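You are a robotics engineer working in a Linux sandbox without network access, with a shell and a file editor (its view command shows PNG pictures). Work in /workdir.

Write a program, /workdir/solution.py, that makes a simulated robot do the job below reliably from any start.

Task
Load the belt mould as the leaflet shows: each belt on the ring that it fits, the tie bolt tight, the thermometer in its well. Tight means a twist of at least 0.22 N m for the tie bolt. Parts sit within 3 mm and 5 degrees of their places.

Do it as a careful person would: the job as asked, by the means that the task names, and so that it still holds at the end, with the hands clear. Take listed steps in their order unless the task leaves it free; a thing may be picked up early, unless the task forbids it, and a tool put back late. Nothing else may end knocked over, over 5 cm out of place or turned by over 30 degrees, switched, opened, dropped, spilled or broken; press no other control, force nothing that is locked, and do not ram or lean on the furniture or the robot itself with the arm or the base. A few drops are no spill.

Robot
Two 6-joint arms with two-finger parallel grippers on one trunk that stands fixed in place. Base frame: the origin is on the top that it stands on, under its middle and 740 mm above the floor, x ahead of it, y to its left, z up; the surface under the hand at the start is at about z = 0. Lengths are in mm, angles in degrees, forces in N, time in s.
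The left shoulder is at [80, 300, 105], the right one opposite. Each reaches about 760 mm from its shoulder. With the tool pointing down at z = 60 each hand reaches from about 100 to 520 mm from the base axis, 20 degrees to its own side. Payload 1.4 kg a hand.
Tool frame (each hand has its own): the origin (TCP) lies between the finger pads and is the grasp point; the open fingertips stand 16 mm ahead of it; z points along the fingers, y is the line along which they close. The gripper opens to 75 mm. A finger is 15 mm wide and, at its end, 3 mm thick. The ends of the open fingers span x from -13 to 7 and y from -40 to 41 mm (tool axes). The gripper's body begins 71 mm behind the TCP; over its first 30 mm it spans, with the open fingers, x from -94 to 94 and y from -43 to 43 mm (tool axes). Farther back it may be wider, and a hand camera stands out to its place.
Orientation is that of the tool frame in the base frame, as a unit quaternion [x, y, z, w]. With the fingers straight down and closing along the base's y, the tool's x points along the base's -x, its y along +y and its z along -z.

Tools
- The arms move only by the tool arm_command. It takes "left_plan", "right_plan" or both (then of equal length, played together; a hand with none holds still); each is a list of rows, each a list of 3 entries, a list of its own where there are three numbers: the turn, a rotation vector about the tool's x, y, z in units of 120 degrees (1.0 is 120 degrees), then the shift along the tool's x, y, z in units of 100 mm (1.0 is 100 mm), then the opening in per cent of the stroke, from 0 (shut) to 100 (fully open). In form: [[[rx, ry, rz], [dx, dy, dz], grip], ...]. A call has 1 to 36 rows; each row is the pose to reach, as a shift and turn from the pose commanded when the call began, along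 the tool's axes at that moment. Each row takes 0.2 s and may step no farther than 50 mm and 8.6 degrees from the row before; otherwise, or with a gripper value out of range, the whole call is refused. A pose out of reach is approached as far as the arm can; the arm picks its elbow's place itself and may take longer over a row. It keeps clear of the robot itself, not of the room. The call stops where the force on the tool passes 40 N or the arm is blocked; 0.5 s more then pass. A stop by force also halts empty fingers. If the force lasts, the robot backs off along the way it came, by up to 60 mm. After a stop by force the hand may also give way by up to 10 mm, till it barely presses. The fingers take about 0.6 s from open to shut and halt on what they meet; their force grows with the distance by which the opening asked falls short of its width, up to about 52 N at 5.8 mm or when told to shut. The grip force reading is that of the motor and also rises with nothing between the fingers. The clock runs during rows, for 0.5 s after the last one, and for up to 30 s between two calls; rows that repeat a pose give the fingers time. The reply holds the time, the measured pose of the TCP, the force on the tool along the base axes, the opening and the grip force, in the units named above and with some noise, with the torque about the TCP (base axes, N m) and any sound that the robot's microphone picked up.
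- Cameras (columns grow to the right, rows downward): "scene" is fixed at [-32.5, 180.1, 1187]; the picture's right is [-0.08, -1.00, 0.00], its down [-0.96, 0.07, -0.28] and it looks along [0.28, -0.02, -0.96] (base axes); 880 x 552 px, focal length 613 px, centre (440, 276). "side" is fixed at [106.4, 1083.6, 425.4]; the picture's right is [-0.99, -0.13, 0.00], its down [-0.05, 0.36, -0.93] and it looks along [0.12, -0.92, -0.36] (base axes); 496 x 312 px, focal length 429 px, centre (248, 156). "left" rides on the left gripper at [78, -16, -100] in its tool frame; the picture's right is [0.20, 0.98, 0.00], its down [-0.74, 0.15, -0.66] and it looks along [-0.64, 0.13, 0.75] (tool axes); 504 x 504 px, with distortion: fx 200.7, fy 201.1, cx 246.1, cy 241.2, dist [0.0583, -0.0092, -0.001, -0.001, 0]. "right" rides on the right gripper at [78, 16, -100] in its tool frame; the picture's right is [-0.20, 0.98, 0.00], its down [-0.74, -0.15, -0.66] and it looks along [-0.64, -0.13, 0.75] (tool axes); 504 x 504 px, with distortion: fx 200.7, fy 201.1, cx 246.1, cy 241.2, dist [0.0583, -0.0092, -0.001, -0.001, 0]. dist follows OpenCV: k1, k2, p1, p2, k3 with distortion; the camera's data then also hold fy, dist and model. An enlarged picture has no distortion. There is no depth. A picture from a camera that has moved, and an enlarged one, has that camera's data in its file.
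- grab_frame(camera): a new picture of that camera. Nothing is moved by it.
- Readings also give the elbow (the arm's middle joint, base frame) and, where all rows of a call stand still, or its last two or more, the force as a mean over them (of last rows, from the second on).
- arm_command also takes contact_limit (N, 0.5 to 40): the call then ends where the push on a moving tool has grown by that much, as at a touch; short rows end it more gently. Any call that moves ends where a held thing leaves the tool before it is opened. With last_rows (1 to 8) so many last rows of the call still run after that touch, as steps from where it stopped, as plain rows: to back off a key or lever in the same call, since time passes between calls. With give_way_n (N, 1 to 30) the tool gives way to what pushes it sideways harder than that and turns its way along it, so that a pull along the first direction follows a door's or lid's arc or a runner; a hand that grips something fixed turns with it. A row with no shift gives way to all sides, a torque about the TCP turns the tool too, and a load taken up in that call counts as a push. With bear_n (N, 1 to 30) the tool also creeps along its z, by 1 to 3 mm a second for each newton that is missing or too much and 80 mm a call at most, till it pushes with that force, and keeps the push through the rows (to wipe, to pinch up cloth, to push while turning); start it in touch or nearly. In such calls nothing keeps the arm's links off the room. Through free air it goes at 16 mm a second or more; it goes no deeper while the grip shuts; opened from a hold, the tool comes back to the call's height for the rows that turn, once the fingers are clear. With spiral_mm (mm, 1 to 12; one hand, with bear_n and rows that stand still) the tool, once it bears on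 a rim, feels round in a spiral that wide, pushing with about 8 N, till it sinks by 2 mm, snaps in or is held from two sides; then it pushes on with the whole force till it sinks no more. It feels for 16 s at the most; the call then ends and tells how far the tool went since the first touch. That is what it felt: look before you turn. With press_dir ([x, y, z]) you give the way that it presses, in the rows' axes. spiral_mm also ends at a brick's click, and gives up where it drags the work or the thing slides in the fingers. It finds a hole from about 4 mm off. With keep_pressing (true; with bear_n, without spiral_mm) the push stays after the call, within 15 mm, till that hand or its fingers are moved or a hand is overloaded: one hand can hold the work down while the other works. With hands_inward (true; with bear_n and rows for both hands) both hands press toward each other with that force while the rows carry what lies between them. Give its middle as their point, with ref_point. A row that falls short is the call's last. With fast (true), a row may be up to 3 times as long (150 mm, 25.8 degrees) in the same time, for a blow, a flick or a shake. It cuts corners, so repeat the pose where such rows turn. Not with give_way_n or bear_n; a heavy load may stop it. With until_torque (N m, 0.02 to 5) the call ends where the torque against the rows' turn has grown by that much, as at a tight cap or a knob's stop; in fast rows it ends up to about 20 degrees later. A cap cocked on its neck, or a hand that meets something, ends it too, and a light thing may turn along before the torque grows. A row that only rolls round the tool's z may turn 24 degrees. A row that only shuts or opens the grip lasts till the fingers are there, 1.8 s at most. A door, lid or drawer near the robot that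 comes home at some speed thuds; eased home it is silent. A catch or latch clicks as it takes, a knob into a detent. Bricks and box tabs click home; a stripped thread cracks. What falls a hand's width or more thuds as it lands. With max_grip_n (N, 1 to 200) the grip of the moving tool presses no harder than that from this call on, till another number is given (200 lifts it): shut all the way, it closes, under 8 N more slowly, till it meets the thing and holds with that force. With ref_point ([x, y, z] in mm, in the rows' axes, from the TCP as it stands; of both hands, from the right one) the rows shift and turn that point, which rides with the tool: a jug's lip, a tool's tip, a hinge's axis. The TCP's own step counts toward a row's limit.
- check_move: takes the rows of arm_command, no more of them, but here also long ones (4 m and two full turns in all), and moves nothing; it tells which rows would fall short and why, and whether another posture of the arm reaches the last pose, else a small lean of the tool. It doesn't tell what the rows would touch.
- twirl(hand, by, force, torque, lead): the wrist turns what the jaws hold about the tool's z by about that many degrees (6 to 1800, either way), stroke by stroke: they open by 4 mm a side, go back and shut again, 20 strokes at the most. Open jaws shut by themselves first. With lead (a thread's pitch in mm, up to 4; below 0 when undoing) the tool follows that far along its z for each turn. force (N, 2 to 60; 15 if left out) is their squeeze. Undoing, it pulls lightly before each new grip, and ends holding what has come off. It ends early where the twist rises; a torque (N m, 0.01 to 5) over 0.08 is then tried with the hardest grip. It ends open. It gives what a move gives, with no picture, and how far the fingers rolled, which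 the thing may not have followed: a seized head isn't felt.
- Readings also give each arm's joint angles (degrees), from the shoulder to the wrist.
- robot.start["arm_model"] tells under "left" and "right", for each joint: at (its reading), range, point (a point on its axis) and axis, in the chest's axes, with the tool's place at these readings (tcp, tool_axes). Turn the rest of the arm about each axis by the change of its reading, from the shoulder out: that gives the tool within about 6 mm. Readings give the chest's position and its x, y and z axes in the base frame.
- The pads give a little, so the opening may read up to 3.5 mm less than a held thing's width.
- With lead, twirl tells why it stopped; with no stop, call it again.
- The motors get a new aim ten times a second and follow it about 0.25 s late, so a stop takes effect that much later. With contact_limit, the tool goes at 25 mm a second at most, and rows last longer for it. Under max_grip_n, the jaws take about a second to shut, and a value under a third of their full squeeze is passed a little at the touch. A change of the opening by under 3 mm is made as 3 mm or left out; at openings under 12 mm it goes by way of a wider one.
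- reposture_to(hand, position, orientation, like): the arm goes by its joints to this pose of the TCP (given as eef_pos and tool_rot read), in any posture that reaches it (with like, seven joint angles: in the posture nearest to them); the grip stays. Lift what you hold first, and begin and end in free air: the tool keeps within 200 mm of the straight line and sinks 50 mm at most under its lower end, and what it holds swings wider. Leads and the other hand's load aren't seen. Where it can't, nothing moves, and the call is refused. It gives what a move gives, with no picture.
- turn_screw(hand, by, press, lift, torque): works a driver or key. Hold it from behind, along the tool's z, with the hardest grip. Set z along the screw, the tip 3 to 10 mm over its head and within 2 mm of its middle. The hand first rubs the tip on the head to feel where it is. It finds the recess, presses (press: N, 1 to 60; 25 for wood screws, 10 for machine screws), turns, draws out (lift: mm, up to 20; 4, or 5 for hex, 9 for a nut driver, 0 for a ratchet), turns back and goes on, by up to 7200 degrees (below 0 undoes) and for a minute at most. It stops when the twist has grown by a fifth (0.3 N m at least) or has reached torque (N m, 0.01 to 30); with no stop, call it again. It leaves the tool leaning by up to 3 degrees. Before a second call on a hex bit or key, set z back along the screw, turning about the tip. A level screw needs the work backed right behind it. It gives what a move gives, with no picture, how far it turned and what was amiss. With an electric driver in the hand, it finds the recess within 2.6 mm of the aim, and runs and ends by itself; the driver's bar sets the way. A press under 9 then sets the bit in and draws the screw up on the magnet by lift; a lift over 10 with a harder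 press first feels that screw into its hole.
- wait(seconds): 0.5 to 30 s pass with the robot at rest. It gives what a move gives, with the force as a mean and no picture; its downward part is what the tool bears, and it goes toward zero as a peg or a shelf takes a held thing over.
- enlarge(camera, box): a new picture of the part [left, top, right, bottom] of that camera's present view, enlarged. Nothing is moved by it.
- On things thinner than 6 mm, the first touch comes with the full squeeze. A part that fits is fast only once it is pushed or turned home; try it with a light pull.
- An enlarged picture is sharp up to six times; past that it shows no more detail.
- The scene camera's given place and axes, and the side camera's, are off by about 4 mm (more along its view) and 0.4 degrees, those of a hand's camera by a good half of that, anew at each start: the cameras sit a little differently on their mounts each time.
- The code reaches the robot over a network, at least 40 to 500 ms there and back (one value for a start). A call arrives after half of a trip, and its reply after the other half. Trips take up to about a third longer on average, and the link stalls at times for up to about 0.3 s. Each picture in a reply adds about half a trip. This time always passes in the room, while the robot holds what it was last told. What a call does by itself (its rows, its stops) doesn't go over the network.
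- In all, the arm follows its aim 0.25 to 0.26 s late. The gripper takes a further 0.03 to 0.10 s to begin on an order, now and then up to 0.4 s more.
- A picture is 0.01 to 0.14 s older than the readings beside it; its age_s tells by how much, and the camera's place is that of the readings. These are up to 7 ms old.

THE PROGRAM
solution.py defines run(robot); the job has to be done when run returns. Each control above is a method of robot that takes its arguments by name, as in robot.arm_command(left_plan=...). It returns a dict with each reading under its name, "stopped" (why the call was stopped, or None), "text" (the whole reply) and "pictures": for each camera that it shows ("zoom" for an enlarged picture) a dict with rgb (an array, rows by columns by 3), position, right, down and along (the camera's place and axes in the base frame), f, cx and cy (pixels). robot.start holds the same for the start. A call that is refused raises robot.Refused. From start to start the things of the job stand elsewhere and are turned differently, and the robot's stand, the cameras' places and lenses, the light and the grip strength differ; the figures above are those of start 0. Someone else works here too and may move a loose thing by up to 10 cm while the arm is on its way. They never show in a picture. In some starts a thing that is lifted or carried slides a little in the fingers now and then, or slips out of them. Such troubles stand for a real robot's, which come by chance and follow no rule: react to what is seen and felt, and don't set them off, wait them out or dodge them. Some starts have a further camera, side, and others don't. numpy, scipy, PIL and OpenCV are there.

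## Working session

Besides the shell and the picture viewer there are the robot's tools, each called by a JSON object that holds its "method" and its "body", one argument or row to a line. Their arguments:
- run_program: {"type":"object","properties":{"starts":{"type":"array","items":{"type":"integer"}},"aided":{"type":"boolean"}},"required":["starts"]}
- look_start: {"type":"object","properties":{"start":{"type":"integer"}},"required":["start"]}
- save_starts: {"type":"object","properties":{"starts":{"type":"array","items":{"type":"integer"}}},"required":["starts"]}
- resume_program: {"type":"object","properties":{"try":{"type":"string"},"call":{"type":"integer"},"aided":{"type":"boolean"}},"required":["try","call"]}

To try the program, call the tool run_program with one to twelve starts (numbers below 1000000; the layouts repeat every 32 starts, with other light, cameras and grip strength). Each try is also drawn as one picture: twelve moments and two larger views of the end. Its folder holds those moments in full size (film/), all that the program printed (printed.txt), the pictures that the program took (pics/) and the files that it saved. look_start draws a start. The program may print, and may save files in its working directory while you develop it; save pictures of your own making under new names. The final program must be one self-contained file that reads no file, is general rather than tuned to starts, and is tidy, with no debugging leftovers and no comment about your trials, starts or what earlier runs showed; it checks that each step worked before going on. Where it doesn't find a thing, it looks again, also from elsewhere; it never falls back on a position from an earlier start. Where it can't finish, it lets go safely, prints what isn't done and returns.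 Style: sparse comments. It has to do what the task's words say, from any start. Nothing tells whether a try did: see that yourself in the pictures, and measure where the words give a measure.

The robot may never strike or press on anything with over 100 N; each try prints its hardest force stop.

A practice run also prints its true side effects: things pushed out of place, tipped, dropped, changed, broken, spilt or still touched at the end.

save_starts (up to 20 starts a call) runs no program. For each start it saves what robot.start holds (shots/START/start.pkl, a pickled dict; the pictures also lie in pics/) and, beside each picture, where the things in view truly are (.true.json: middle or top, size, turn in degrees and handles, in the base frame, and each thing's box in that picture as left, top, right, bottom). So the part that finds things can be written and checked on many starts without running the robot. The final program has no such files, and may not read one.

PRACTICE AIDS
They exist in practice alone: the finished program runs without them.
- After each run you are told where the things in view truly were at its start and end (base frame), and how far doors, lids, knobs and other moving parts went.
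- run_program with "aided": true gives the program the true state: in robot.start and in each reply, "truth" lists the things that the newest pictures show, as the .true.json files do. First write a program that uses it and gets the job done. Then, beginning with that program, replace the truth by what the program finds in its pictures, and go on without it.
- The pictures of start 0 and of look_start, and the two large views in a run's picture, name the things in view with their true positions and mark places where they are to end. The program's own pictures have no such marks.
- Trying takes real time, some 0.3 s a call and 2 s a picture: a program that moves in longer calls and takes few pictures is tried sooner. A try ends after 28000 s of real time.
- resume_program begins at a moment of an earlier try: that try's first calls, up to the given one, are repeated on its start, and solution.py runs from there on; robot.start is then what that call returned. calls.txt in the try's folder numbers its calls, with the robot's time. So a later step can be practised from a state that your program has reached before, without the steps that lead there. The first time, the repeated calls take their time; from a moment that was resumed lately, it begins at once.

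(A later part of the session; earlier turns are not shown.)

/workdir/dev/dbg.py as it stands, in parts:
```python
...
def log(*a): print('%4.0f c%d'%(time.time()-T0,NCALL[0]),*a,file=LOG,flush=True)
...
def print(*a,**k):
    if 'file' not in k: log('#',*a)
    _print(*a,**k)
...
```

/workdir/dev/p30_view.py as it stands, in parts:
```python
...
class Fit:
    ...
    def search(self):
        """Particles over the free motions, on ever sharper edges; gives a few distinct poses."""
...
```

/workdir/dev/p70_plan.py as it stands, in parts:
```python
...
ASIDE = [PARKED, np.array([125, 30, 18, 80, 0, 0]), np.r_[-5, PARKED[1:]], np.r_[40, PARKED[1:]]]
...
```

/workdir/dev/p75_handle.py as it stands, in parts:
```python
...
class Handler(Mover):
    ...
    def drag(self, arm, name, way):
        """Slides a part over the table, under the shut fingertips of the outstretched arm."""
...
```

{"method": "run_program", "body": {
  "starts": [89,55,56,59,60,61,62,63,110,112,114,115],
  "aided": true
}}

```text
start 89: the program ran to its end; ended at 1894 s after 724 calls; force stops 0; side effects: none; picture: runs/034_start89/film.png
truly, at the start (base frame, mm): largest mould ring middle [348.0, 377.0, 13.0], turned -59.0 degrees; uncured belt middle [252.0, 161.0, 6.0], turned -156.0 degrees; large mould ring middle [615.0, 499.0, 13.0], turned 122.0 degrees; uncured belt middle [379.0, -279.0, 6.0], turned 120.0 degrees; medium mould ring middle [508.0, 323.0, 13.0], turned -64.0 degrees; uncured belt middle [473.0, -210.0, 6.0], turned 79.0 degrees; small mould ring middle [518.0, 149.0, 13.0], turned -176.0 degrees; uncured belt middle [121.0, -1.0, 6.0], turned -30.0 degrees; smallest mould ring middle [823.0, 298.0, 13.0], turned 26.0 degrees; uncured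 belt middle [188.0, -31.0, 6.0], turned -143.0 degrees; mould cover middle [698.0, 274.0, 10.0], turned 136.0 degrees; thrust collar middle [609.0, 170.0, 8.0], turned -61.0 degrees; dial thermometer middle [288.0, -18.0, 34.0], turned 114.0 degrees; tie bolt middle [371.0, -238.0, 12.0], turned 97.0 degrees; mould base middle [428.0, 209.0, 24.0], turned -135.0 degrees; bolt holder middle [301.0, -131.0, 45.0], turned -135.0 degrees
truly, at the end (base frame, mm): largest mould ring middle [428.0, 209.0, 31.0], turned -89.0 degrees; uncured belt middle [428.0, 210.0, 32.0], turned -137.0 degrees; large mould ring middle [428.0, 209.0, 52.0], turned 77.0 degrees; uncured belt middle [429.0, 209.0, 53.0], turned 166.0 degrees; medium mould ring middle [428.0, 209.0, 73.0], turned -89.0 degrees; uncured belt middle [428.0, 210.0, 74.0], turned 119.0 degrees; small mould ring middle [428.0, 209.0, 94.0], turned -177.0 degrees; uncured belt middle [428.0, 210.0, 95.0], turned 28.0 degrees; smallest mould ring middle [428.0, 209.0, 115.0], turned 3.0 degrees; uncured belt middle [429.0, 210.0, 116.0], turned -96.0 degrees; mould cover middle [428.0, 209.0, 132.0], turned 114.0 degrees; thrust collar middle [428.0, 209.0, 145.0], turned -84.0 degrees; dial thermometer middle [381.0, 160.0, 52.0], turned 166.0 degrees; tie bolt middle [428.0, 209.0, 94.0], turned 115.0 degrees
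left arm cannot reach
left arm: stopped in row 5 (left hand): the held thing left the tool; the commanded pose is now the measured one
ring 54 has slipped out of the hand
no hand can take ring 36
The mould is loaded.

start 55: the program ran to its end; ended at 1445 s after 482 calls; force stops 0; side effects: none; picture: runs/034_start55/film.png
truly, at the start (base frame, mm): largest mould ring middle [350.0, 143.0, 13.0], turned -89.0 degrees; uncured belt middle [127.0, -55.0, 6.0], turned -49.0 degrees; large mould ring middle [286.0, 255.0, 13.0], turned 176.0 degrees; uncured belt middle [374.0, -181.0, 6.0], turned -23.0 degrees; medium mould ring middle [299.0, 373.0, 13.0], turned 25.0 degrees; uncured belt middle [456.0, -217.0, 6.0], turned 173.0 degrees; small mould ring middle [556.0, 270.0, 13.0], turned 156.0 degrees; uncured belt middle [261.0, -148.0, 6.0], turned 0.0 degrees; smallest mould ring middle [182.0, 33.0, 13.0], turned -94.0 degrees; uncured belt middle [531.0, -284.0, 6.0], turned 92.0 degrees; mould cover middle [411.0, 402.0, 10.0], turned 101.0 degrees; thrust collar middle [466.0, -3.0, 8.0], turned 174.0 degrees; dial thermometer middle [413.0, -222.0, 12.0], turned -81.0 degrees; tie bolt middle [370.0, -436.0, 12.0], turned -49.0 degrees; bolt holder middle [365.0, -312.0, 45.0], turned -95.0 degrees; mould base middle [305.0, 0.0, 24.0], turned -90.0 degrees
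truly, at the end (base frame, mm): largest mould ring middle [305.0, 0.0, 31.0], turned -109.0 degrees; uncured belt middle [304.0, 0.0, 32.0], turned -20.0 degrees; large mould ring middle [304.0, 1.0, 52.0], turned 136.0 degrees; uncured belt middle [304.0, 0.0, 53.0], turned 7.0 degrees; medium mould ring middle [304.0, 1.0, 73.0], turned -47.0 degrees; uncured belt middle [304.0, 1.0, 74.0], turned -155.0 degrees; small mould ring middle [304.0, 0.0, 94.0], turned 105.0 degrees; uncured belt middle [304.0, 1.0, 95.0], turned 9.0 degrees; smallest mould ring middle [304.0, 0.0, 115.0], turned -114.0 degrees; uncured belt middle [304.0, 0.0, 116.0], turned 139.0 degrees; mould cover middle [305.0, 0.0, 132.0], turned 31.0 degrees; thrust collar middle [305.0, -1.0, 145.0], turned -178.0 degrees; dial thermometer middle [305.0, -69.0, 52.0], turned -153.0 degrees; tie bolt middle [305.0, 0.0, 94.0], turned 159.0 degrees
The mould is loaded.

start 56: the program ran to its end; ended at 1622 s after 496 calls; force stops 0; side effects: none; picture: runs/034_start56/film.png
truly, at the start (base frame, mm): largest mould ring middle [271.0, 239.0, 13.0], turned -87.0 degrees; uncured belt middle [172.0, 31.0, 6.0], turned -104.0 degrees; large mould ring middle [410.0, 327.0, 13.0], turned 167.0 degrees; uncured belt middle [469.0, -61.0, 6.0], turned -23.0 degrees; medium mould ring middle [305.0, 326.0, 13.0], turned 123.0 degrees; uncured belt middle [550.0, -271.0, 6.0], turned -52.0 degrees; small mould ring middle [182.0, 188.0, 13.0], turned -77.0 degrees; uncured belt middle [292.0, -182.0, 6.0], turned 46.0 degrees; smallest mould ring middle [483.0, 70.0, 13.0], turned -55.0 degrees; uncured belt middle [196.0, -150.0, 6.0], turned -156.0 degrees; mould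 cover middle [459.0, 427.0, 10.0], turned 71.0 degrees; thrust collar middle [168.0, 314.0, 8.0], turned 102.0 degrees; dial thermometer middle [235.0, -165.0, 34.0], turned 101.0 degrees; tie bolt middle [199.0, -41.0, 12.0], turned 21.0 degrees; bolt holder middle [455.0, -230.0, 45.0], turned -90.0 degrees; mould base middle [305.0, 100.0, 24.0], turned -90.0 degrees
truly, at the end (base frame, mm): largest mould ring middle [305.0, 100.0, 31.0], turned -117.0 degrees; uncured belt middle [304.0, 101.0, 32.0], turned -73.0 degrees; large mould ring middle [304.0, 100.0, 52.0], turned 128.0 degrees; uncured belt middle [304.0, 100.0, 53.0], turned -7.0 degrees; medium mould ring middle [304.0, 100.0, 73.0], turned 73.0 degrees; uncured belt middle [304.0, 100.0, 74.0], turned 1.0 degrees; small mould ring middle [304.0, 100.0, 94.0], turned -107.0 degrees; uncured belt middle [304.0, 100.0, 95.0], turned 70.0 degrees; smallest mould ring middle [304.0, 100.0, 115.0], turned -48.0 degrees; uncured belt middle [305.0, 100.0, 116.0], turned -119.0 degrees; mould cover middle [304.0, 100.0, 132.0], turned 11.0 degrees; thrust collar middle [304.0, 100.0, 145.0], turned -119.0 degrees; dial thermometer middle [304.0, 33.0, 52.0], turned 108.0 degrees; tie bolt middle [305.0, 100.0, 94.0], turned -9.0 degrees
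left arm: stopped in row 1 (left hand): the held thing left the tool; the commanded pose is now the measured one
The mould is loaded.

start 59: the program ran to its end; ended at 1152 s after 412 calls; force stops 0; side effects: none; picture: runs/034_start59/film.png
truly, at the start (base frame, mm): largest mould ring middle [532.0, 259.0, 13.0], turned -26.0 degrees; uncured belt middle [245.0, 186.0, 6.0], turned 115.0 degrees; large mould ring middle [266.0, 359.0, 13.0], turned -171.0 degrees; uncured belt middle [130.0, -29.0, 6.0], turned 159.0 degrees; medium mould ring middle [504.0, 531.0, 13.0], turned 162.0 degrees; uncured belt middle [204.0, -153.0, 6.0], turned -111.0 degrees; small mould ring middle [604.0, 379.0, 13.0], turned -162.0 degrees; uncured belt middle [337.0, 265.0, 6.0], turned -38.0 degrees; smallest mould ring middle [442.0, 330.0, 13.0], turned 108.0 degrees; uncured belt middle [85.0, 143.0, 6.0], turned 32.0 degrees; mould cover middle [535.0, 106.0, 10.0], turned 169.0 degrees; thrust collar middle [412.0, 485.0, 8.0], turned -8.0 degrees; dial thermometer middle [231.0, -211.0, 19.0], turned -150.0 degrees; tie bolt middle [358.0, -47.0, 15.0], turned 21.0 degrees; mould base middle [392.0, 173.0, 24.0], turned -135.0 degrees; roll of belting middle [205.0, -460.0, 20.0], turned 45.0 degrees
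truly, at the end (base frame, mm): largest mould ring middle [392.0, 173.0, 31.0], turned -36.0 degrees; uncured belt middle [392.0, 174.0, 32.0], turned 134.0 degrees; large mould ring middle [392.0, 173.0, 52.0], turned 149.0 degrees; uncured belt middle [392.0, 173.0, 53.0], turned -121.0 degrees; medium mould ring middle [393.0, 173.0, 73.0], turned 112.0 degrees; uncured belt middle [393.0, 173.0, 74.0], turned -60.0 degrees; small mould ring middle [393.0, 174.0, 94.0], turned 167.0 degrees; uncured belt middle [393.0, 173.0, 95.0], turned -59.0 degrees; smallest mould ring middle [393.0, 173.0, 115.0], turned 86.0 degrees; uncured belt middle [393.0, 173.0, 116.0], turned 58.0 degrees; mould cover middle [393.0, 173.0, 132.0], turned 158.0 degrees; thrust collar middle [393.0, 173.0, 145.0], turned -58.0 degrees; dial thermometer middle [345.0, 124.0, 52.0], turned 14.0 degrees; tie bolt middle [393.0, 173.0, 94.0], turned -158.0 degrees
belt 54 was not where it had been seen
The mould is loaded.

start 60: the program ran to its end; ended at 1635 s after 495 calls; force stops 0; side effects: none; picture: runs/034_start60/film.png
truly, at the start (base frame, mm): largest mould ring middle [467.0, 273.0, 13.0], turned -133.0 degrees; uncured belt middle [465.0, -187.0, 6.0], turned 36.0 degrees; large mould ring middle [241.0, 268.0, 13.0], turned 63.0 degrees; uncured belt middle [456.0, -440.0, 6.0], turned -10.0 degrees; medium mould ring middle [427.0, 401.0, 13.0], turned 75.0 degrees; uncured belt middle [213.0, -471.0, 6.0], turned -110.0 degrees; small mould ring middle [310.0, 362.0, 13.0], turned -73.0 degrees; uncured belt middle [331.0, -172.0, 6.0], turned 1.0 degrees; smallest mould ring middle [197.0, -55.0, 13.0], turned 149.0 degrees; uncured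 belt middle [415.0, 18.0, 6.0], turned 151.0 degrees; mould cover middle [514.0, 4.0, 10.0], turned 91.0 degrees; thrust collar middle [346.0, 185.0, 8.0], turned 140.0 degrees; dial thermometer middle [571.0, -212.0, 34.0], turned -70.0 degrees; tie bolt middle [462.0, -386.0, 17.0], turned 122.0 degrees; bolt holder middle [455.0, -330.0, 45.0], turned -90.0 degrees; mould base middle [305.0, 0.0, 24.0], turned -90.0 degrees
truly, at the end (base frame, mm): largest mould ring middle [305.0, 0.0, 31.0], turned -174.0 degrees; uncured belt middle [304.0, 0.0, 32.0], turned 75.0 degrees; large mould ring middle [304.0, 0.0, 52.0], turned 2.0 degrees; uncured belt middle [304.0, 1.0, 53.0], turned 58.0 degrees; medium mould ring middle [304.0, 1.0, 73.0], turned 15.0 degrees; uncured belt middle [304.0, 0.0, 74.0], turned -13.0 degrees; small mould ring middle [304.0, 1.0, 94.0], turned -135.0 degrees; uncured belt middle [304.0, 1.0, 95.0], turned 37.0 degrees; smallest mould ring middle [305.0, 1.0, 115.0], turned 139.0 degrees; uncured belt middle [304.0, 1.0, 116.0], turned 160.0 degrees; mould cover middle [305.0, 1.0, 132.0], turned 110.0 degrees; thrust collar middle [305.0, 1.0, 145.0], turned 110.0 degrees; dial thermometer middle [306.0, -68.0, 52.0], turned 130.0 degrees; tie bolt middle [305.0, 0.0, 94.0], turned -156.0 degrees
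belt 42 was not where it had been seen
The mould is loaded.

start 61: the program ran to its end; ended at 1554 s after 502 calls; force stops 0; side effects: none; picture: runs/034_start61/film.png
truly, at the start (base frame, mm): largest mould ring middle [95.0, 125.0, 13.0], turned 171.0 degrees; uncured belt middle [539.0, -354.0, 6.0], turned -109.0 degrees; large mould ring middle [423.0, 74.0, 13.0], turned 28.0 degrees; uncured belt middle [237.0, -428.0, 6.0], turned 35.0 degrees; medium mould ring middle [462.0, 196.0, 13.0], turned 133.0 degrees; uncured belt middle [439.0, -157.0, 6.0], turned 111.0 degrees; small mould ring middle [233.0, 184.0, 13.0], turned -105.0 degrees; uncured belt middle [174.0, -15.0, 6.0], turned -73.0 degrees; smallest mould ring middle [378.0, 358.0, 13.0], turned -98.0 degrees; uncured belt middle [323.0, -228.0, 6.0], turned 53.0 degrees; mould cover middle [441.0, 283.0, 10.0], turned -21.0 degrees; thrust collar middle [303.0, 250.0, 8.0], turned -63.0 degrees; dial thermometer middle [347.0, -192.0, 34.0], turned -162.0 degrees; tie bolt middle [418.0, -56.0, 12.0], turned -26.0 degrees; bolt holder middle [455.0, -330.0, 45.0], turned -90.0 degrees; mould base middle [305.0, 0.0, 24.0], turned -90.0 degrees
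truly, at the end (base frame, mm): largest mould ring middle [305.0, 0.0, 31.0], turned 168.0 degrees; uncured belt middle [305.0, 0.0, 32.0], turned -52.0 degrees; large mould ring middle [305.0, 0.0, 52.0], turned 11.0 degrees; uncured belt middle [306.0, 0.0, 53.0], turned 114.0 degrees; medium mould ring middle [305.0, 0.0, 73.0], turned 103.0 degrees; uncured belt middle [306.0, 0.0, 74.0], turned 140.0 degrees; small mould ring middle [305.0, -1.0, 94.0], turned -140.0 degrees; uncured belt middle [306.0, -1.0, 95.0], turned -57.0 degrees; smallest mould ring middle [306.0, -1.0, 115.0], turned -157.0 degrees; uncured belt middle [305.0, 0.0, 116.0], turned 97.0 degrees; mould cover middle [306.0, -1.0, 132.0], turned -72.0 degrees; thrust collar middle [305.0, -1.0, 145.0], turned -103.0 degrees; dial thermometer middle [306.0, -69.0, 52.0], turned -44.0 degrees; tie bolt middle [305.0, 0.0, 94.0], turned 36.0 degrees
left arm: stopped in row 5 (left hand): the held thing left the tool; the commanded pose is now the measured one
ring 60 has slipped out of the hand
ring 42 was not where it had been seen
The mould is loaded.

start 62: the program ran to its end; ended at 1385 s after 471 calls; force stops 0; side effects: none; picture: runs/034_start62/film.png
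truly, at the start (base frame, mm): largest mould ring middle [405.0, 388.0, 13.0], turned -83.0 degrees; uncured belt middle [404.0, -79.0, 6.0], turned 9.0 degrees; large mould ring middle [225.0, 535.0, 13.0], turned -12.0 degrees; uncured belt middle [448.0, 4.0, 6.0], turned 105.0 degrees; medium mould ring middle [172.0, 286.0, 13.0], turned 88.0 degrees; uncured belt middle [144.0, -38.0, 6.0], turned 93.0 degrees; small mould ring middle [298.0, -44.0, 13.0], turned 28.0 degrees; uncured belt middle [289.0, -143.0, 6.0], turned -97.0 degrees; smallest mould ring middle [350.0, 302.0, 13.0], turned -67.0 degrees; uncured belt middle [302.0, -370.0, 6.0], turned -38.0 degrees; mould cover middle [237.0, 245.0, 10.0], turned -73.0 degrees; thrust collar middle [385.0, 227.0, 8.0], turned 32.0 degrees; dial thermometer middle [323.0, -332.0, 34.0], turned 110.0 degrees; tie bolt middle [467.0, -310.0, 12.0], turned 163.0 degrees; bolt holder middle [416.0, -225.0, 45.0], turned -73.0 degrees; mould base middle [305.0, 100.0, 24.0], turned -90.0 degrees
truly, at the end (base frame, mm): largest mould ring middle [305.0, 100.0, 31.0], turned -133.0 degrees; uncured belt middle [304.0, 100.0, 32.0], turned 29.0 degrees; large mould ring middle [305.0, 100.0, 52.0], turned -102.0 degrees; uncured belt middle [305.0, 99.0, 53.0], turned 131.0 degrees; medium mould ring middle [305.0, 100.0, 73.0], turned 38.0 degrees; uncured belt middle [304.0, 99.0, 74.0], turned 128.0 degrees; small mould ring middle [304.0, 100.0, 94.0], turned 48.0 degrees; uncured belt middle [304.0, 100.0, 95.0], turned -75.0 degrees; smallest mould ring middle [304.0, 100.0, 115.0], turned -109.0 degrees; uncured belt middle [304.0, 100.0, 116.0], turned 37.0 degrees; mould cover middle [304.0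, 100.0, 132.0], turned -124.0 degrees; thrust collar middle [304.0, 100.0, 145.0], turned 1.0 degrees; dial thermometer middle [304.0, 32.0, 52.0], turned 136.0 degrees; tie bolt middle [305.0, 100.0, 94.0], turned -106.0 degrees
The mould is loaded.

start 63: the program ran to its end; ended at 757 s after 280 calls; force stops 0; side effects: none; picture: runs/034_start63/film.png
truly, at the start (base frame, mm): largest mould ring middle [370.0, 266.0, 13.0], turned 118.0 degrees; uncured belt middle [221.0, -77.0, 6.0], turned 137.0 degrees; large mould ring middle [437.0, 134.0, 13.0], turned -133.0 degrees; uncured belt middle [464.0, -6.0, 6.0], turned -32.0 degrees; medium mould ring middle [267.0, 468.0, 13.0], turned 8.0 degrees; uncured belt middle [345.0, -49.0, 6.0], turned -104.0 degrees; small mould ring middle [255.0, 346.0, 13.0], turned -117.0 degrees; uncured belt middle [466.0, -102.0, 6.0], turned 87.0 degrees; smallest mould ring middle [139.0, 383.0, 13.0], turned -177.0 degrees; uncured belt middle [220.0, -397.0, 6.0], turned 51.0 degrees; mould cover middle [448.0, 548.0, 10.0], turned -145.0 degrees; thrust collar middle [193.0, 134.0, 8.0], turned 14.0 degrees; dial thermometer middle [360.0, -132.0, 34.0], turned 79.0 degrees; tie bolt middle [408.0, -312.0, 19.0], turned -95.0 degrees; bolt holder middle [499.0, -222.0, 45.0], turned -102.0 degrees; mould base middle [305.0, 100.0, 24.0], turned -90.0 degrees
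truly, at the end (base frame, mm): largest mould ring middle [305.0, 100.0, 31.0], turned 88.0 degrees; uncured belt middle [305.0, 100.0, 32.0], turned 166.0 degrees; large mould ring middle [306.0, 101.0, 52.0], turned -154.0 degrees; uncured belt middle [306.0, 101.0, 53.0], turned -10.0 degrees; medium mould ring middle [306.0, 101.0, 73.0], turned -77.0 degrees; uncured belt middle [306.0, 101.0, 74.0], turned -96.0 degrees; small mould ring middle [306.0, 101.0, 94.0], turned -177.0 degrees; uncured belt middle [306.0, 101.0, 95.0], turned 134.0 degrees; smallest mould ring middle [140.0, 385.0, 13.0], turned -178.0 degrees; uncured belt middle [220.0, -397.0, 6.0], turned 51.0 degrees; mould cover middle [448.0, 548.0, 10.0], turned -145.0 degrees; thrust collar middle [193.0, 134.0, 8.0], turned 14.0 degrees; dial thermometer middle [360.0, -132.0, 34.0], turned 79.0 degrees; tie bolt middle [408.0, -312.0, 19.0], turned -95.0 degrees
ring 48 was not where it had been seen
the grip on ring 36 failed
the grip on ring 36 failed
the grip on ring 36 failed
the grip on ring 36 failed
the grip on ring 36 failed
the grip on ring 36 failed
the grip on ring 36 failed
Not done: stack ring 36, stack belt 36, stack cover, stack collar, insert bolt, tighten bolt, insert thermometer

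start 110: the program ran to its end; ended at 1464 s after 481 calls; force stops 0; side effects: none; picture: runs/034_start110/film.png
truly, at the start (base frame, mm): largest mould ring middle [637.0, 539.0, 13.0], turned 23.0 degrees; uncured belt middle [0.0, -188.0, 6.0], turned 73.0 degrees; large mould ring middle [300.0, 343.0, 13.0], turned 34.0 degrees; uncured belt middle [234.0, -56.0, 6.0], turned 166.0 degrees; medium mould ring middle [209.0, 391.0, 13.0], turned -124.0 degrees; uncured belt middle [176.0, -141.0, 6.0], turned 169.0 degrees; small mould ring middle [405.0, 439.0, 13.0], turned -22.0 degrees; uncured belt middle [183.0, 165.0, 6.0], turned 15.0 degrees; smallest mould ring middle [544.0, 372.0, 13.0], turned 179.0 degrees; uncured belt middle [131.0, 21.0, 6.0], turned 110.0 degrees; mould cover middle [653.0, 295.0, 10.0], turned 15.0 degrees; thrust collar middle [498.0, 297.0, 8.0], turned -7.0 degrees; dial thermometer middle [197.0, -62.0, 19.0], turned 99.0 degrees; tie bolt middle [386.0, -4.0, 12.0], turned 161.0 degrees; roll of belting middle [170.0, -495.0, 20.0], turned 45.0 degrees; bolt holder middle [230.0, -202.0, 45.0], turned -135.0 degrees
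truly, at the end (base frame, mm): largest mould ring middle [357.0, 138.0, 31.0], turned -27.0 degrees; uncured belt middle [357.0, 138.0, 32.0], turned 85.0 degrees; large mould ring middle [357.0, 139.0, 52.0], turned -6.0 degrees; uncured belt middle [357.0, 139.0, 53.0], turned -152.0 degrees; medium mould ring middle [357.0, 139.0, 73.0], turned 157.0 degrees; uncured belt middle [357.0, 139.0, 74.0], turned -121.0 degrees; small mould ring middle [358.0, 139.0, 94.0], turned -69.0 degrees; uncured belt middle [358.0, 138.0, 95.0], turned 20.0 degrees; smallest mould ring middle [358.0, 139.0, 115.0], turned 139.0 degrees; uncured belt middle [358.0, 139.0, 116.0], turned 162.0 degrees; mould cover middle [358.0, 138.0, 132.0], turned -15.0 degrees; thrust collar middle [358.0, 138.0, 145.0], turned -38.0 degrees; dial thermometer middle [308.0, 90.0, 52.0], turned 163.0 degrees; tie bolt middle [357.0, 138.0, 94.0], turned 129.0 degrees
left arm: stopped in row 5 (left hand): the held thing left the tool; the commanded pose is now the measured one
thermometer has slipped out of the hand
The mould is loaded.

start 112: the program ran to its end; ended at 1575 s after 515 calls; force stops 0; side effects: none; picture: runs/034_start112/film.png
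truly, at the start (base frame, mm): largest mould ring middle [298.0, 315.0, 13.0], turned 13.0 degrees; uncured belt middle [279.0, -192.0, 6.0], turned -69.0 degrees; large mould ring middle [443.0, -107.0, 13.0], turned -82.0 degrees; uncured belt middle [133.0, -153.0, 6.0], turned 67.0 degrees; medium mould ring middle [479.0, 369.0, 13.0], turned 62.0 degrees; uncured belt middle [337.0, -279.0, 6.0], turned -35.0 degrees; small mould ring middle [295.0, 177.0, 13.0], turned -164.0 degrees; uncured belt middle [297.0, -498.0, 6.0], turned 119.0 degrees; smallest mould ring middle [455.0, 136.0, 13.0], turned 144.0 degrees; uncured belt middle [509.0, -419.0, 6.0], turned 177.0 degrees; mould cover middle [90.0, 146.0, 10.0], turned 176.0 degrees; thrust collar middle [237.0, 389.0, 8.0], turned 97.0 degrees; dial thermometer middle [413.0, -260.0, 31.0], turned 169.0 degrees; tie bolt middle [527.0, -290.0, 18.0], turned -74.0 degrees; bolt holder middle [442.0, -277.0, 45.0], turned -96.0 degrees; mould base middle [305.0, 0.0, 24.0], turned -90.0 degrees
truly, at the end (base frame, mm): largest mould ring middle [305.0, 0.0, 31.0], turned -37.0 degrees; uncured belt middle [306.0, 0.0, 32.0], turned -42.0 degrees; large mould ring middle [306.0, 0.0, 52.0], turned -63.0 degrees; uncured belt middle [306.0, 0.0, 53.0], turned 79.0 degrees; medium mould ring middle [306.0, 0.0, 73.0], turned 1.0 degrees; uncured belt middle [306.0, -1.0, 74.0], turned 5.0 degrees; small mould ring middle [305.0, 0.0, 94.0], turned 176.0 degrees; uncured belt middle [306.0, 0.0, 95.0], turned -145.0 degrees; smallest mould ring middle [305.0, 0.0, 115.0], turned 113.0 degrees; uncured belt middle [306.0, 0.0, 116.0], turned -118.0 degrees; mould cover middle [305.0, 0.0, 132.0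], turned 106.0 degrees; thrust collar middle [305.0, -1.0, 145.0], turned 8.0 degrees; dial thermometer middle [306.0, -68.0, 52.0], turned 142.0 degrees; tie bolt middle [305.0, 0.0, 94.0], turned -126.0 degrees
right arm: ['row 21 (row 21: the arm would meet the other arm; short by 3.0 mm and 1.0 degrees)']
thermometer does not go into its hole
The mould is loaded.

start 114: the program ran to its end; ended at 1210 s after 450 calls; force stops 0; side effects: none; picture: runs/034_start114/film.png
truly, at the start (base frame, mm): largest mould ring middle [303.0, 535.0, 13.0], turned -55.0 degrees; uncured belt middle [39.0, 105.0, 6.0], turned -105.0 degrees; large mould ring middle [336.0, 376.0, 13.0], turned -102.0 degrees; uncured belt middle [141.0, 43.0, 6.0], turned 155.0 degrees; medium mould ring middle [-50.0, 609.0, 13.0], turned -139.0 degrees; uncured belt middle [373.0, 183.0, 6.0], turned 36.0 degrees; small mould ring middle [216.0, 526.0, 13.0], turned -89.0 degrees; uncured belt middle [173.0, 201.0, 6.0], turned 158.0 degrees; smallest mould ring middle [369.0, 669.0, 13.0], turned 152.0 degrees; uncured belt middle [389.0, 98.0, 6.0], turned 170.0 degrees; mould cover middle [7.0, 434.0, 10.0], turned -45.0 degrees; thrust collar middle [342.0, 303.0, 8.0], turned -98.0 degrees; dial thermometer middle [307.0, -4.0, 19.0], turned 179.0 degrees; tie bolt middle [304.0, 130.0, 12.0], turned -157.0 degrees; leaflet middle [527.0, 376.0, 133.0], turned -92.0 degrees; roll of belting middle [520.0, -230.0, 20.0], turned 90.0 degrees
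truly, at the end (base frame, mm): largest mould ring middle [205.0, 350.0, 31.0], turned -63.0 degrees; uncured belt middle [205.0, 350.0, 32.0], turned 27.0 degrees; large mould ring middle [205.0, 350.0, 52.0], turned -83.0 degrees; uncured belt middle [205.0, 351.0, 53.0], turned -104.0 degrees; medium mould ring middle [206.0, 350.0, 73.0], turned 150.0 degrees; uncured belt middle [206.0, 350.0, 74.0], turned 85.0 degrees; small mould ring middle [206.0, 350.0, 94.0], turned -120.0 degrees; uncured belt middle [206.0, 350.0, 95.0], turned -174.0 degrees; smallest mould ring middle [206.0, 350.0, 115.0], turned 131.0 degrees; uncured belt middle [206.0, 350.0, 116.0], turned -126.0 degrees; mould cover middle [206.0, 350.0, 132.0], turned -177.0 degrees; thrust collar middle [206.0, 350.0, 145.0], turned -91.0 degrees; dial thermometer middle [205.0, 281.0, 52.0], turned -23.0 degrees; tie bolt middle [205.0, 350.0, 94.0], turned -85.0 degrees
The mould is loaded.

start 115: the program ran to its end; ended at 1353 s after 462 calls; force stops 0; side effects: none; picture: runs/034_start115/film.png
truly, at the start (base frame, mm): largest mould ring middle [446.0, 235.0, 13.0], turned -71.0 degrees; uncured belt middle [303.0, 27.0, 6.0], turned 39.0 degrees; large mould ring middle [296.0, 513.0, 13.0], turned 20.0 degrees; uncured belt middle [588.0, -170.0, 6.0], turned 179.0 degrees; medium mould ring middle [452.0, 525.0, 13.0], turned 105.0 degrees; uncured belt middle [198.0, -155.0, 6.0], turned -108.0 degrees; small mould ring middle [438.0, 106.0, 13.0], turned -171.0 degrees; uncured belt middle [394.0, 7.0, 6.0], turned -131.0 degrees; smallest mould ring middle [143.0, 216.0, 13.0], turned 110.0 degrees; uncured belt middle [291.0, -187.0,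 6.0], turned -179.0 degrees; mould cover middle [313.0, 595.0, 10.0], turned -40.0 degrees; thrust collar middle [327.0, 408.0, 8.0], turned -108.0 degrees; dial thermometer middle [406.0, -78.0, 34.0], turned -58.0 degrees; tie bolt middle [220.0, -31.0, 12.0], turned 82.0 degrees; mould base middle [305.0, 200.0, 24.0], turned -90.0 degrees; bolt holder middle [455.0, -130.0, 45.0], turned -90.0 degrees
truly, at the end (base frame, mm): largest mould ring middle [305.0, 200.0, 31.0], turned -82.0 degrees; uncured belt middle [305.0, 200.0, 32.0], turned 58.0 degrees; large mould ring middle [304.0, 200.0, 52.0], turned -40.0 degrees; uncured belt middle [304.0, 200.0, 53.0], turned -132.0 degrees; medium mould ring middle [304.0, 199.0, 73.0], turned 56.0 degrees; uncured belt middle [304.0, 199.0, 74.0], turned -58.0 degrees; small mould ring middle [305.0, 199.0, 94.0], turned -162.0 degrees; uncured belt middle [305.0, 200.0, 95.0], turned -113.0 degrees; smallest mould ring middle [305.0, 200.0, 115.0], turned 147.0 degrees; uncured belt middle [305.0, 199.0, 116.0], turned -134.0 degrees; mould cover middle [305.0, 200.0, 132.0], turned -110.0 degrees; thrust collar middle [305.0, 200.0, 145.0], turned -148.0 degrees; dial thermometer middle [304.0, 133.0, 52.0], turned 111.0 degrees; tie bolt middle [305.0, 200.0, 94.0], turned 153.0 degrees
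ring 36 was not where it had been seen
The mould is loaded.
```

```bash
cd /workdir
n=$(grep -n ">> stack ring 36" runs/034_start63/log.txt | head -1 | cut -d: -f1); sed -n "$n,$((n+32))p" runs/034_start63/log.txt | cut -c6-200 | sed 's/  */ /g'
```

```text
c215 >> stack ring 36
c215 plan ring 36 0.1s direct [0.1 0.2] stations 0
c215 pick ring 36 left axis [ 0.3 0. -1. ] at [-5.6 0. 23.2]
c218 settle left 1 err [ 0.5 -0. -0.4] 0.3 q [ 18. -17. 135. 74. 10. 37.] F [0.4, -1.0, -1.1] w 41.1 dr [ 0. -0. 0. -0.1 -0.1 0.1]
c219 see left ring 36 OK sup 0.95 sh 1.00 moved [-1.2 0.5 0.3] 0.4
c220 settle left 2 err [0.2 0.2 0.6] 0.1 q [ 18. -15. 140. 67. 10. 37.] F [-0.7, -0.1, 0.6] w 41.1 dr [ 0. 0. -0. -0. -0.1 0.1]
c221 see left ring 36 OK sup 0.95 sh 1.00 moved [ 0.3 -0.2 -0.1] 0.3
c222 settle left 4 err [0.1 0.3 0.4] 0.1 q [ 18. -13. 144. 61. 10. 37.] F [-0.1, -0.4, -0.1] w 41.1 dr [ 0. 0. -0. -0. -0.1 0.1]
c223 grip (0,) {'max_grip_n': 30} 34.4 29.5
c224 grip (np.float64(40.0),) {} 40.4 0.0
c224 # the grip on ring 36 failed
c224 >> recover the grip on ring 36 failed 1
c225 settle left 6 err [-0.1 0.2 -0.8] 0.0 q [ 18. -16. 139. 69. 10. 37.] F [-2.3, 0.1, 0.3] w 40.4 dr [ 0. 0. -0. -0. -0.1 0.1]
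c226 grip (27.5,) {} 27.4 0.0
c226 checkpoint 226
c226 >> stack ring 36
c226 plan ring 36 0.1s direct [0.1 0.2] stations 0
c226 pick ring 36 left axis [ 0.3 0. -1. ] at [-5.6 0. 23.2]
c228 settle left 1 err [0.1 0.8 0.1] 0.2 q [ 18. -18. 135. 75. 10. 37.] F [-0.7, 0.0, -0.5] w 40.4 dr [ 0. -0. -0. -0. -0.1 0.3]
c229 see left ring 36 OK sup 0.94 sh 1.00 moved [0. 0.8 0.1] 0.2
c230 settle left 3 err [ 0.3 0.2 -0.2] 0.1 q [ 18. -15. 141. 67. 10. 37.] F [-0.8, 0.5, 0.3] w 40.4 dr [ 0. 0. -0. -0.1 -0.1 0.3]
c231 see left ring 36 OK sup 0.95 sh 1.00 moved [-0. -0.1 0.1] 0.2
c232 settle left 4 err [ 0.2 0.4 -0.1] 0.3 q [ 18. -12. 144. 61. 10. 37.] F [1.4, 0.5, -0.4] w 40.4 dr [ 0. 0. -0. -0.1 -0.1 0.2]
c233 grip (0,) {'max_grip_n': 30} 34.4 28.5
c234 grip (np.float64(40.0),) {} 40.4 0.1
c234 # the grip on ring 36 failed
c234 >> recover the grip on ring 36 failed 2
c235 settle left 5 err [-0.5 -0.2 -0.7] 0.2 q [ 18. -16. 139. 69. 10. 37.] F [-0.3, -0.4, -0.2] w 40.4 dr [ 0. 0. -0. -0.1 -0.1 0.2]
c235 checkpoint 235
c235 >> stack ring 36
c235 plan ring 36 0.1s direct [0.1 0.2] stations 0
c235 pick ring 36 left axis [ 0.3 0. -1. ] at [-5.6 0. 23.2]
c237 settle left 1 err [0.5 0. 0.2] 0.2 q [ 18. -17. 135. 75. 10. 36.] F [0.2, -0.5, -0.3] w 40.4 dr [ 0. 0. -0. -0.1 -0. 0.1]
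```

```bash
cd /workdir && grep ">>\|#\|TRUE smallest\|TRUE mould cover" runs/034_start89/log.txt | cut -c6-150 | sed 's/  */ /g' | grep -v "look_around\|>> stack [rb]" | head -64; echo; n=$(grep -n "# left arm" runs/034_start56/log.txt | head -1 | cut -d: -f1); sed -n "$((n-8)),$((n+8))p" runs/034_start56/log.txt | cut -c6-200 | sed 's/  */ /g'
```

```text
c2 >> look_from_above ['base', 'leaflet', 'ring 60', 'belt 60', 'ring 54', 'belt 54', 'ring 48', 'belt 48', 'ring 42', 'belt 42', 'ring 36', 'bel
c39 >> lay_aside cover
c48 TRUE mould cover 0 [698. 274. 10.] -> [691. 275. 36.] tilt 2
c48 >> set_down left [279.1 58. 0. ]
c49 TRUE mould cover 0 [691. 275. 36.] -> [279. 65. 29.] tilt 2
c50 TRUE mould cover 0 [279. 65. 29.] -> [276. 64. 29.] tilt 2
c52 TRUE mould cover 0 [276. 64. 29.] -> [279. 60. 10.] tilt 1
c55 >> drag left ring 36 [-132.4 1.1 -0. ]
c59 # left arm cannot reach
c59 >> recover left arm cannot reach 1
c61 >> look_from_above ['base', 'leaflet', 'ring 60', 'belt 60', 'ring 54', 'belt 54', 'ring 48', 'belt 48', 'ring 42', 'belt 42', 'ring 36', 'be
c86 >> drag left ring 36 [-133.4 1.1 -0. ]
c95 TRUE smallest mould 0 [824. 298. 13.] -> [813. 299. 13.] tilt 0
c96 >> look_from_above ['ring 36']
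c107 >> drag left ring 36 [-123.2 0.8 -0. ]
c115 TRUE smallest mould 0 [813. 299. 13.] -> [794. 300. 13.] tilt 0
c116 >> look_from_above ['ring 36']
c127 >> drag left ring 36 [-104.3 0.5 -0. ]
c135 TRUE smallest mould 0 [794. 301. 13.] -> [791. 302. 13.] tilt 0
c136 >> look_from_above ['ring 36']
c147 >> drag left ring 36 [-101.3 0.3 -0. ]
c155 TRUE smallest mould 0 [791. 302. 13.] -> [787. 302. 13.] tilt 0
c156 >> look_from_above ['ring 36']
c210 # left arm: stopped in row 5 (left hand): the held thing left the tool; the commanded pose is now the measured one
c210 >> recover left arm: stopped in row 5 (left hand): the held thing left the tool; the commanded pose is now the measured one 1
c211 # ring 54 has slipped out of the hand
c211 >> recover ring 54 has slipped out of the hand 2
c212 >> look_from_above ['ring 54']
c305 >> lay_aside bolt
c316 >> set_down right [258.5 238. 3.4]
c382 >> drag left ring 36 [-97.2 0.2 -0. ]
c390 TRUE smallest mould 0 [788. 303. 13.] -> [768. 301. 13.] tilt 0
c391 >> look_from_above ['ring 36']
c402 >> drag left ring 36 [-78.2 0.2 -0. ]
c410 TRUE smallest mould 0 [768. 301. 13.] -> [759. 302. 13.] tilt 0
c411 >> look_from_above ['ring 36']
c422 >> drag left ring 36 [-68.9 0.1 -0. ]
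c430 TRUE smallest mould 0 [759. 301. 13.] -> [746. 302. 13.] tilt 0
c431 >> look_from_above ['ring 36']
c442 >> drag left ring 36 [-56.3 0.1 -0. ]
c450 TRUE smallest mould 0 [747. 302. 13.] -> [740. 305. 13.] tilt 0
c451 >> look_from_above ['ring 36']
c462 >> inspect ring 36
c466 # no hand can take ring 36
c466 >> recover no hand can take ring 36 1
c468 >> drag left ring 36 [-50.4 -0.1 -0. ]
c476 TRUE smallest mould 0 [739. 305. 13.] -> [696. 308. 13.] tilt 0
c477 TRUE smallest mould 0 [696. 308. 13.] -> [691. 308. 13.] tilt 0
c477 >> look_from_above ['ring 36']
c496 TRUE smallest mould 0 [691. 308. 13.] -> [688. 308. 46.] tilt 1
c497 TRUE smallest mould 0 [688. 308. 46.] -> [429. 213. 140.] tilt 1
c500 TRUE smallest mould 0 [427. 211. 139.] -> [427. 209. 121.] tilt 0
c501 TRUE smallest mould 0 [427. 209. 121.] -> [428. 209. 124.] tilt 0
c503 TRUE smallest mould 0 [428. 209. 124.] -> [428. 209. 115.] tilt 0
c523 >> stack cover
c531 TRUE mould cover 0 [279. 59. 10.] -> [277. 62. 45.] tilt 1
c532 TRUE mould cover 0 [277. 62. 45.] -> [422. 208. 158.] tilt 1
c533 TRUE mould cover 0 [422. 208. 158.] -> [426. 209. 157.] tilt 1
c535 TRUE mould cover 0 [426. 209. 157.] -> [427. 211. 139.] tilt 0
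c537 TRUE mould cover 0 [429. 210. 138.] -> [428. 211. 141.] tilt 0
c539 TRUE mould cover 0 [428. 211. 141.] -> [429. 209. 133.] tilt 0
c542 >> stack collar
c566 >> insert bolt
c611 >> tighten bolt

c229 settle left 2 err [-2.8 0.8 -5.9] 1.0 q [-29. 50. 51. 67. -1. 1.] F [-1.0, -0.2, -1.2] w 40.5 dr [ 0. 0. 0.2 -0.1 -0.1 0. ]
c230 see left ring 36 OK sup 0.93 sh 1.00 moved [-1. -1.2 0.2] 0.0
c231 settle left 4 err [ 1. -0.2 3. ] 0.2 q [-29. 49. 55. 63. -1. 1.] F [-2.7, 1.5, -0.1] w 40.5 dr [ 0. 0. 0.2 -0.1 -0. 0. ]
c232 settle left 1 err [ 0.6 -0.7 3.9] 0.3 q [-29. 49. 55. 63. -1. 1.] F [-1.1, -0.1, -0.7] w 40.5 dr [ 0. 0. 0.2 -0.1 -0. 0. ]
c233 settle left 1 err [-1.4 -0.1 1.9] 0.2 q [-29. 49. 56. 62. -1. 1.] F [-0.4, 0.0, -0.6] w 40.5 dr [ 0. 0. 0.2 -0.1 -0. 0. ]
c234 settle left 1 err [ 0.9 -0.3 3.6] 0.4 q [-29. 49. 55. 63. -1. 1.] F [0.5, -0.6, 1.7] w 40.5 dr [ 0. 0. 0.2 -0.1 -0. 0. ]
c235 settle left 1 err [-0.7 -0.5 -0.3] 0.2 q [-29. 49. 56. 62. -1. 1.] F [1.7, -0.9, 1.0] w 40.5 dr [ 0. 0. 0.2 -0.1 -0. 0. ]
c236 TRUE smallest mould 0 [483. 70. 13.] -> [490. 66. 13.] tilt 0
c236 # left arm: stopped in row 1 (left hand): the held thing left the tool; the commanded pose is now the measured one
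c236 >> recover left arm: stopped in row 1 (left hand): the held thing left the tool; the commanded pose is now the measured one 1
c237 grip (47.0,) {} 47.0 0.1
c239 grip (27.0,) {} 27.0 0.1
c239 checkpoint 239
c239 >> stack ring 36
c239 plan ring 36 0.1s direct [0. 0.2] stations 0
c239 pick ring 36 left axis [-0.3 0. -0.9] at [ 4.9 0. 25.7]
c241 settle left 1 err [-1.4 0.5 -1.9] 0.4 q [-29. 36. 67. 54. -1. 1.] F [-0.6, 0.0, -0.2] w 40.8 dr [-0. 0. 0. 0. -0. 0.]
```

```bash
cd /workdir && python - <<'E'
import glob,re,collections
R=collections.defaultdict(list)
for f in glob.glob('runs/03[024]_*/log.txt'):
    cur=None
    for l in open(f):
        m=re.search(r'pick (ring \d+|cover|collar|belt \d+) (\w+) axis \[ *(\S+)',l)
        if m: cur=(m[1],float(m[3]))
        m=re.search(r"grip \(0,\) \{'max_grip_n': \d+\} (\S+)",l)
        if m and cur:
            n=cur[0];w={'cover':38,'collar':28}.get(n) or (int(n[-2:])-8 if n[0]=='r' else 4)
            R[(n.split()[0],cur[1])].append(round(float(m[1])-w,1));cur=None
for k in sorted(R): v=R[k];print(k,len(v),min(v),max(v),sorted(v)[len(v)//2],[x for x in v if abs(x-sorted(v)[len(v)//2])>1.2])
E
n=$(grep -n "# right arm" runs/034_start112/log.txt | head -1 | cut -d: -f1); sed -n "$((n-12)),\$p" runs/034_start112/log.txt | cut -c6-200 | sed 's/  */ /g' | grep -v "see .*\(belt\|ring\|cover\|base\|holder\|group\|fingers\)" | head -70
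```

```text
('belt', -0.7) 2 -1.1 -1.1 -1.1 []
('belt', -0.6) 5 -1.4 0.2 -0.8 []
('belt', -0.5) 6 -1.7 -0.6 -0.6 []
('belt', -0.4) 13 -1.0 0.8 0.2 []
('belt', -0.3) 60 -1.3 0.8 -0.4 [0.8]
('belt', -0.2) 73 -1.5 -0.1 -0.8 []
('belt', -0.1) 3 -1.1 -0.6 -0.7 []
('collar', -0.5) 2 -0.9 -0.7 -0.7 []
('collar', -0.4) 3 -0.8 -0.6 -0.7 []
('collar', -0.3) 24 -1.0 -0.6 -0.7 []
('collar', 0.5) 1 -0.7 -0.7 -0.7 []
('cover', -0.7) 1 -0.3 -0.3 -0.3 []
('cover', -0.6) 3 -0.8 -0.8 -0.8 []
('cover', -0.4) 3 -0.8 -0.6 -0.8 []
('cover', -0.3) 20 -0.8 -0.3 -0.6 []
('cover', -0.2) 5 -0.8 -0.5 -0.6 []
('ring', -0.7) 6 -1.2 -0.6 -1.1 []
('ring', -0.6) 3 -0.9 -0.8 -0.9 []
('ring', -0.5) 1 -1.1 -1.1 -1.1 []
('ring', -0.4) 3 -1.2 -0.9 -1.0 []
('ring', -0.3) 34 -1.4 -0.8 -1.1 []
('ring', -0.2) 109 -1.4 -0.6 -1.0 []
('ring', -0.1) 12 -1.1 -0.7 -0.9 []
('ring', 0.3) 7 6.4 6.5 6.5 []
c413 see left thermometer OK sup 0.69 sh 0.91 moved [ 0.6 0.2 -3. ] 1.4
c414 settle left 2 err [-1.1 -2.3 2.3] 0.5 q [ -54. -49. 152. 8. 6. -100.] F [0.3, -0.1, 1.0] w 50.2 dr [-0.1 0.4 -0.2 -0.4 0.1 -0.3]
c415 see left thermometer OK sup 0.76 sh 0.87 moved [0.2 0.2 1.4] 0.8
c416 settle left 4 err [ 0.1 -2.2 1.7] 0.1 q [-52. -42. 152. 2. 6. -99.] F [0.3, -0.1, -0.2] w 50.2 dr [-0.1 0.3 -0.1 -0.4 0.1 -0.2]
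c417 settle left 1 err [ 0.7 -1.4 1.2] 0.1 q [-52. -42. 152. 2. 5. -99.] F [0.0, -0.1, 0.5] w 50.2 dr [-0.1 0.3 -0.1 -0.4 0.1 -0.2]
c418 grip (0,) {'max_grip_n': 35} 36.6 30.9
c419 grip (23.8,) {} 23.5 0.1
c421 see left thermometer OK sup 0.77 sh 0.88 moved [ 0.2 0.1 -0.7] 0.9
c423 TRUE dial thermomet 0 [223. -3. 198.] -> [307. -71. 125.] tilt 1
c424 TRUE dial thermomet 0 [307. -71. 125.] -> [305. -71. 117.] tilt 1
c424 settle left 1 err [-0. -1.7 0.6] 0.6 q [-73. 16. 100. 30. 62. -51.] F [0.0, -0.4, -1.0] w 36.6 dr [ 0. 0.2 -0.2 0.6 -0.3 -0.2]
c425 see left thermometer OK sup 0.85 sh 0.89 moved [ 0.2 -0.2 0.1] 0.7
c426 # right arm: ['row 21 (row 21: the arm would meet the other arm; short by 3.0 mm and 1.0 degrees)']
c426 >> recover right arm: ['row 21 (row 21: the arm would meet the other arm; short by 3.0 mm and 1.0 degrees)'] 1
c427 grip (0,) {} 36.6 31.2
c428 checkpoint 428
c428 >> insert thermometer
c430 TRUE dial thermomet 0 [305. -71. 118.] -> [306. -74. 119.] tilt 1
c431 TRUE dial thermomet 0 [306. -74. 119.] -> [306. -71. 117.] tilt 0
c431 settle left 1 err [ 1.1 -2.1 0.9] 0.3 q [-73. 16. 100. 29. 63. -51.] F [0.4, -0.1, -0.8] w 36.6 dr [ 0. 0.3 -0.3 0.7 -0.4 -0.2]
c432 see left thermometer OK sup 0.82 sh 0.89 moved [-0.1 -0.1 -0. ] 0.5
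c434 settle right 1 err [-3.4 -0.3 -4.2] 0.9 q [ -7. -28. 132. 62. 56. -74.] F [-0.2, -0.2, -0.1] w 23.5 dr [ 0. 0. 0. 0. -0. 0.]
c436 see left thermometer OK sup 0.81 sh 0.89 moved [-0.1 -0. 0. ] 0.2
c437 see right thermometer no sup 0.52 sh 0.85 moved [-1. 0.4 -3.8] 0.6
c439 see scene thermometer OK sup 0.94 sh 0.77 moved [-0.4 -0.3 -0.1] 0.1
c439 thermometer seen True [ 0.7 -3.2 35.1] lean 0.3 unsure 0.39
c440 TRUE dial thermomet 0 [306. -71. 118.] -> [306. -69. 92.] tilt 0
c440 settle left 4 err [ 1. -1.6 1.6] 0.2 q [-73. 17. 104. 23. 63. -50.] F [0.1, 1.6, -1.9] w 36.6 dr [ 0. 0.3 -0.4 0.7 -0.3 -0.1]
c441 settle left 1 err [ 1.3 -1.6 1.8] 0.4 q [-73. 17. 105. 23. 63. -51.] F [-0.1, 0.9, -0.7] w 36.6 dr [ 0. 0.3 -0.4 0.7 -0.3 -0.1]
c442 settle left 1 err [ 0.7 -0.7 1.1] 0.2 q [-73. 17. 105. 23. 63. -51.] F [0.2, -0.9, -0.6] w 36.6 dr [ 0. 0.3 -0.4 0.6 -0.3 -0.1]
c444 settle right 1 err [-1.2 0. -0.9] 0.2 q [ 4. -8. 106. 78. 45. -84.] F [-0.4, 0.3, -0.6] w 23.5 dr [ 0. -0. 0. 0. -0. -0.]
c446 see left thermometer OK sup 0.81 sh 0.88 moved [-0.1 -0.1 -0. ] 0.2
c447 see right thermometer OK sup 0.71 sh 0.57 moved [-0.4 -0.3 -1.2] 0.2
c449 see scene thermometer OK sup 0.93 sh 0.75 moved [-0. 0.5 0. ] 0.1
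c449 thermometer seen True [-0.5 -0.5 7.3] lean 0.3 unsure 0.15
c450 TRUE dial thermomet 0 [305. -69. 90.] -> [309. -73. 82.] tilt 3
c450 settle left 12 err [ 4.1 -3.9 14.7] 2.7 q [-73. 18. 107. 17. 64. -51.] F [-1.3, -1.9, 3.6] w 36.6 dr [ 0. 0.3 -0.4 0.6 -0.3 -0.1]
c451 see left thermometer OK sup 0.80 sh 0.88 moved [0.4 0. 0.2] 0.3
c452 see right thermometer OK sup 0.71 sh 0.52 moved [-0.1 -0.1 -0. ] 0.3
c454 see scene thermometer OK sup 0.88 sh 0.76 moved [ 0.3 -0.2 -0.1] 0.3
c454 thermometer seen True [ 5.3 -6.2 -0.6] lean 2.9 unsure 0.16
c454 # thermometer does not go into its hole
c454 >> recover thermometer does not go into its hole 2
c455 grip (0,) {} 36.6 30.7
c456 TRUE dial thermomet 0 [309. -73. 82.] -> [310. -76. 114.] tilt 3
c456 settle left 8 err [ 1.5 -2.2 2.1] 0.5 q [-73. 16. 102. 23. 64. -50.] F [-0.4, -3.9, 0.5] w 36.6 dr [ 0. 0.2 -0.4 0.5 -0.3 -0.1]
c456 >> lay_aside thermometer
c456 >> set_down left [159.4 29.4 2.1]
c459 TRUE dial thermomet 0 [310. -75. 113.] -> [161. -4. 39.] tilt 72
c460 TRUE dial thermomet 0 [161. -4. 39.] -> [157. -6. 37.] tilt 73
c460 settle left 1 err [ 1.6 -3.9 0.9] 0.2 q [-74. 29. 84. 71. -1. 16.] F [0.0, 0.3, -0.5] w 36.6 dr [ 0. 0.2 -0.3 0.3 -0. 0.1]
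c461 see left thermometer OK sup 0.83 sh 0.89 moved [ 0. -0.2 -0.3] 0.5
c462 TRUE dial thermomet 0 [157. -6. 37.] -> [156. -5. 13.] tilt 72
c462 settle left 5 err [ 1.3 -2.7 2. ] 0.4 q [-74. 30. 89. 65. -1. 16.] F [-1.3, 1.4, -1.1] w 36.6 dr [ 0. 0.2 -0.2 0.2 -0. 0. ]
c463 settle left 1 err [ 1.3 -2.8 1.3] 0.3 q [-74. 30. 89. 65. -1. 16.] F [-0.7, 1.8, -0.2] w 36.6 dr [ 0. 0.2 -0.2 0.2 -0. 0. ]
c464 settle left 1 err [ 1.3 -2.9 2.3] 0.3 q [-74. 30. 89. 65. -1. 16.] F [0.2, 0.7, -0.7] w 36.6 dr [ 0. 0.2 -0.2 0.2 -0. 0. ]
c465 TRUE dial thermomet 0 [156. -3. 13.] -> [159. -3. 11.] tilt 72
c465 grip (50,) {} 49.6 0.0
c466 settle left 5 err [ 0.9 -3. 1.4] 0.3 q [-74. 28. 82. 74. -1. 16.] F [0.4, 0.3, -0.7] w 49.6 dr [ 0. 0.3 -0.4 0.3 0. -0. ]
c467 see left thermometer OK sup 0.79 sh 1.00 moved [ 3.8 -0.7 -1.1] 6.0
c467 checkpoint 467
c467 >> insert thermometer
c467 plan thermometer 0.0s direct [0.6 0.1] stations 0
c467 pick thermometer left axis [-0.9 0. -0.3] at [56.8 0. 29.2]
c469 settle left 1 err [ 1.3 -2.5 3. ] 0.3 q [-72. 28. 79. 77. -1. 11.] F [-0.6, 1.4, 0.1] w 49.6 dr [-0. 0.3 -0.5 0.5 0. 0. ]
c470 see left thermometer OK sup 0.76 sh 1.00 moved [-0.1 -0.2 -0.2] 0.1
c471 settle left 3 err [ 1.2 -3. 1.8] 0.5 q [-72. 29. 85. 70. -1. 12.] F [0.4, -1.2, -0.3] w 49.6 dr [ 0. 0.3 -0.5 0.5 -0. 0.2]
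c472 see left thermometer OK sup 0.83 sh 1.00 moved [ 1. -0.4 -0.3] 0.1
c473 settle left 4 err [ 0.8 -1.8 2.1] 0.5 q [-72. 30. 88. 66. -1. 11.] F [-2.3, 2.1, -0.9] w 49.6 dr [ 0. 0.3 -0.5 0.5 -0. 0.1]
c474 settle left 1 err [ 1.2 -2.2 1.9] 0.4 q [-72. 30. 88. 66. -1. 11.] F [0.2, 0.2, -0.1] w 49.6 dr [ 0. 0.3 -0.5 0.5 -0. 0.1]
```

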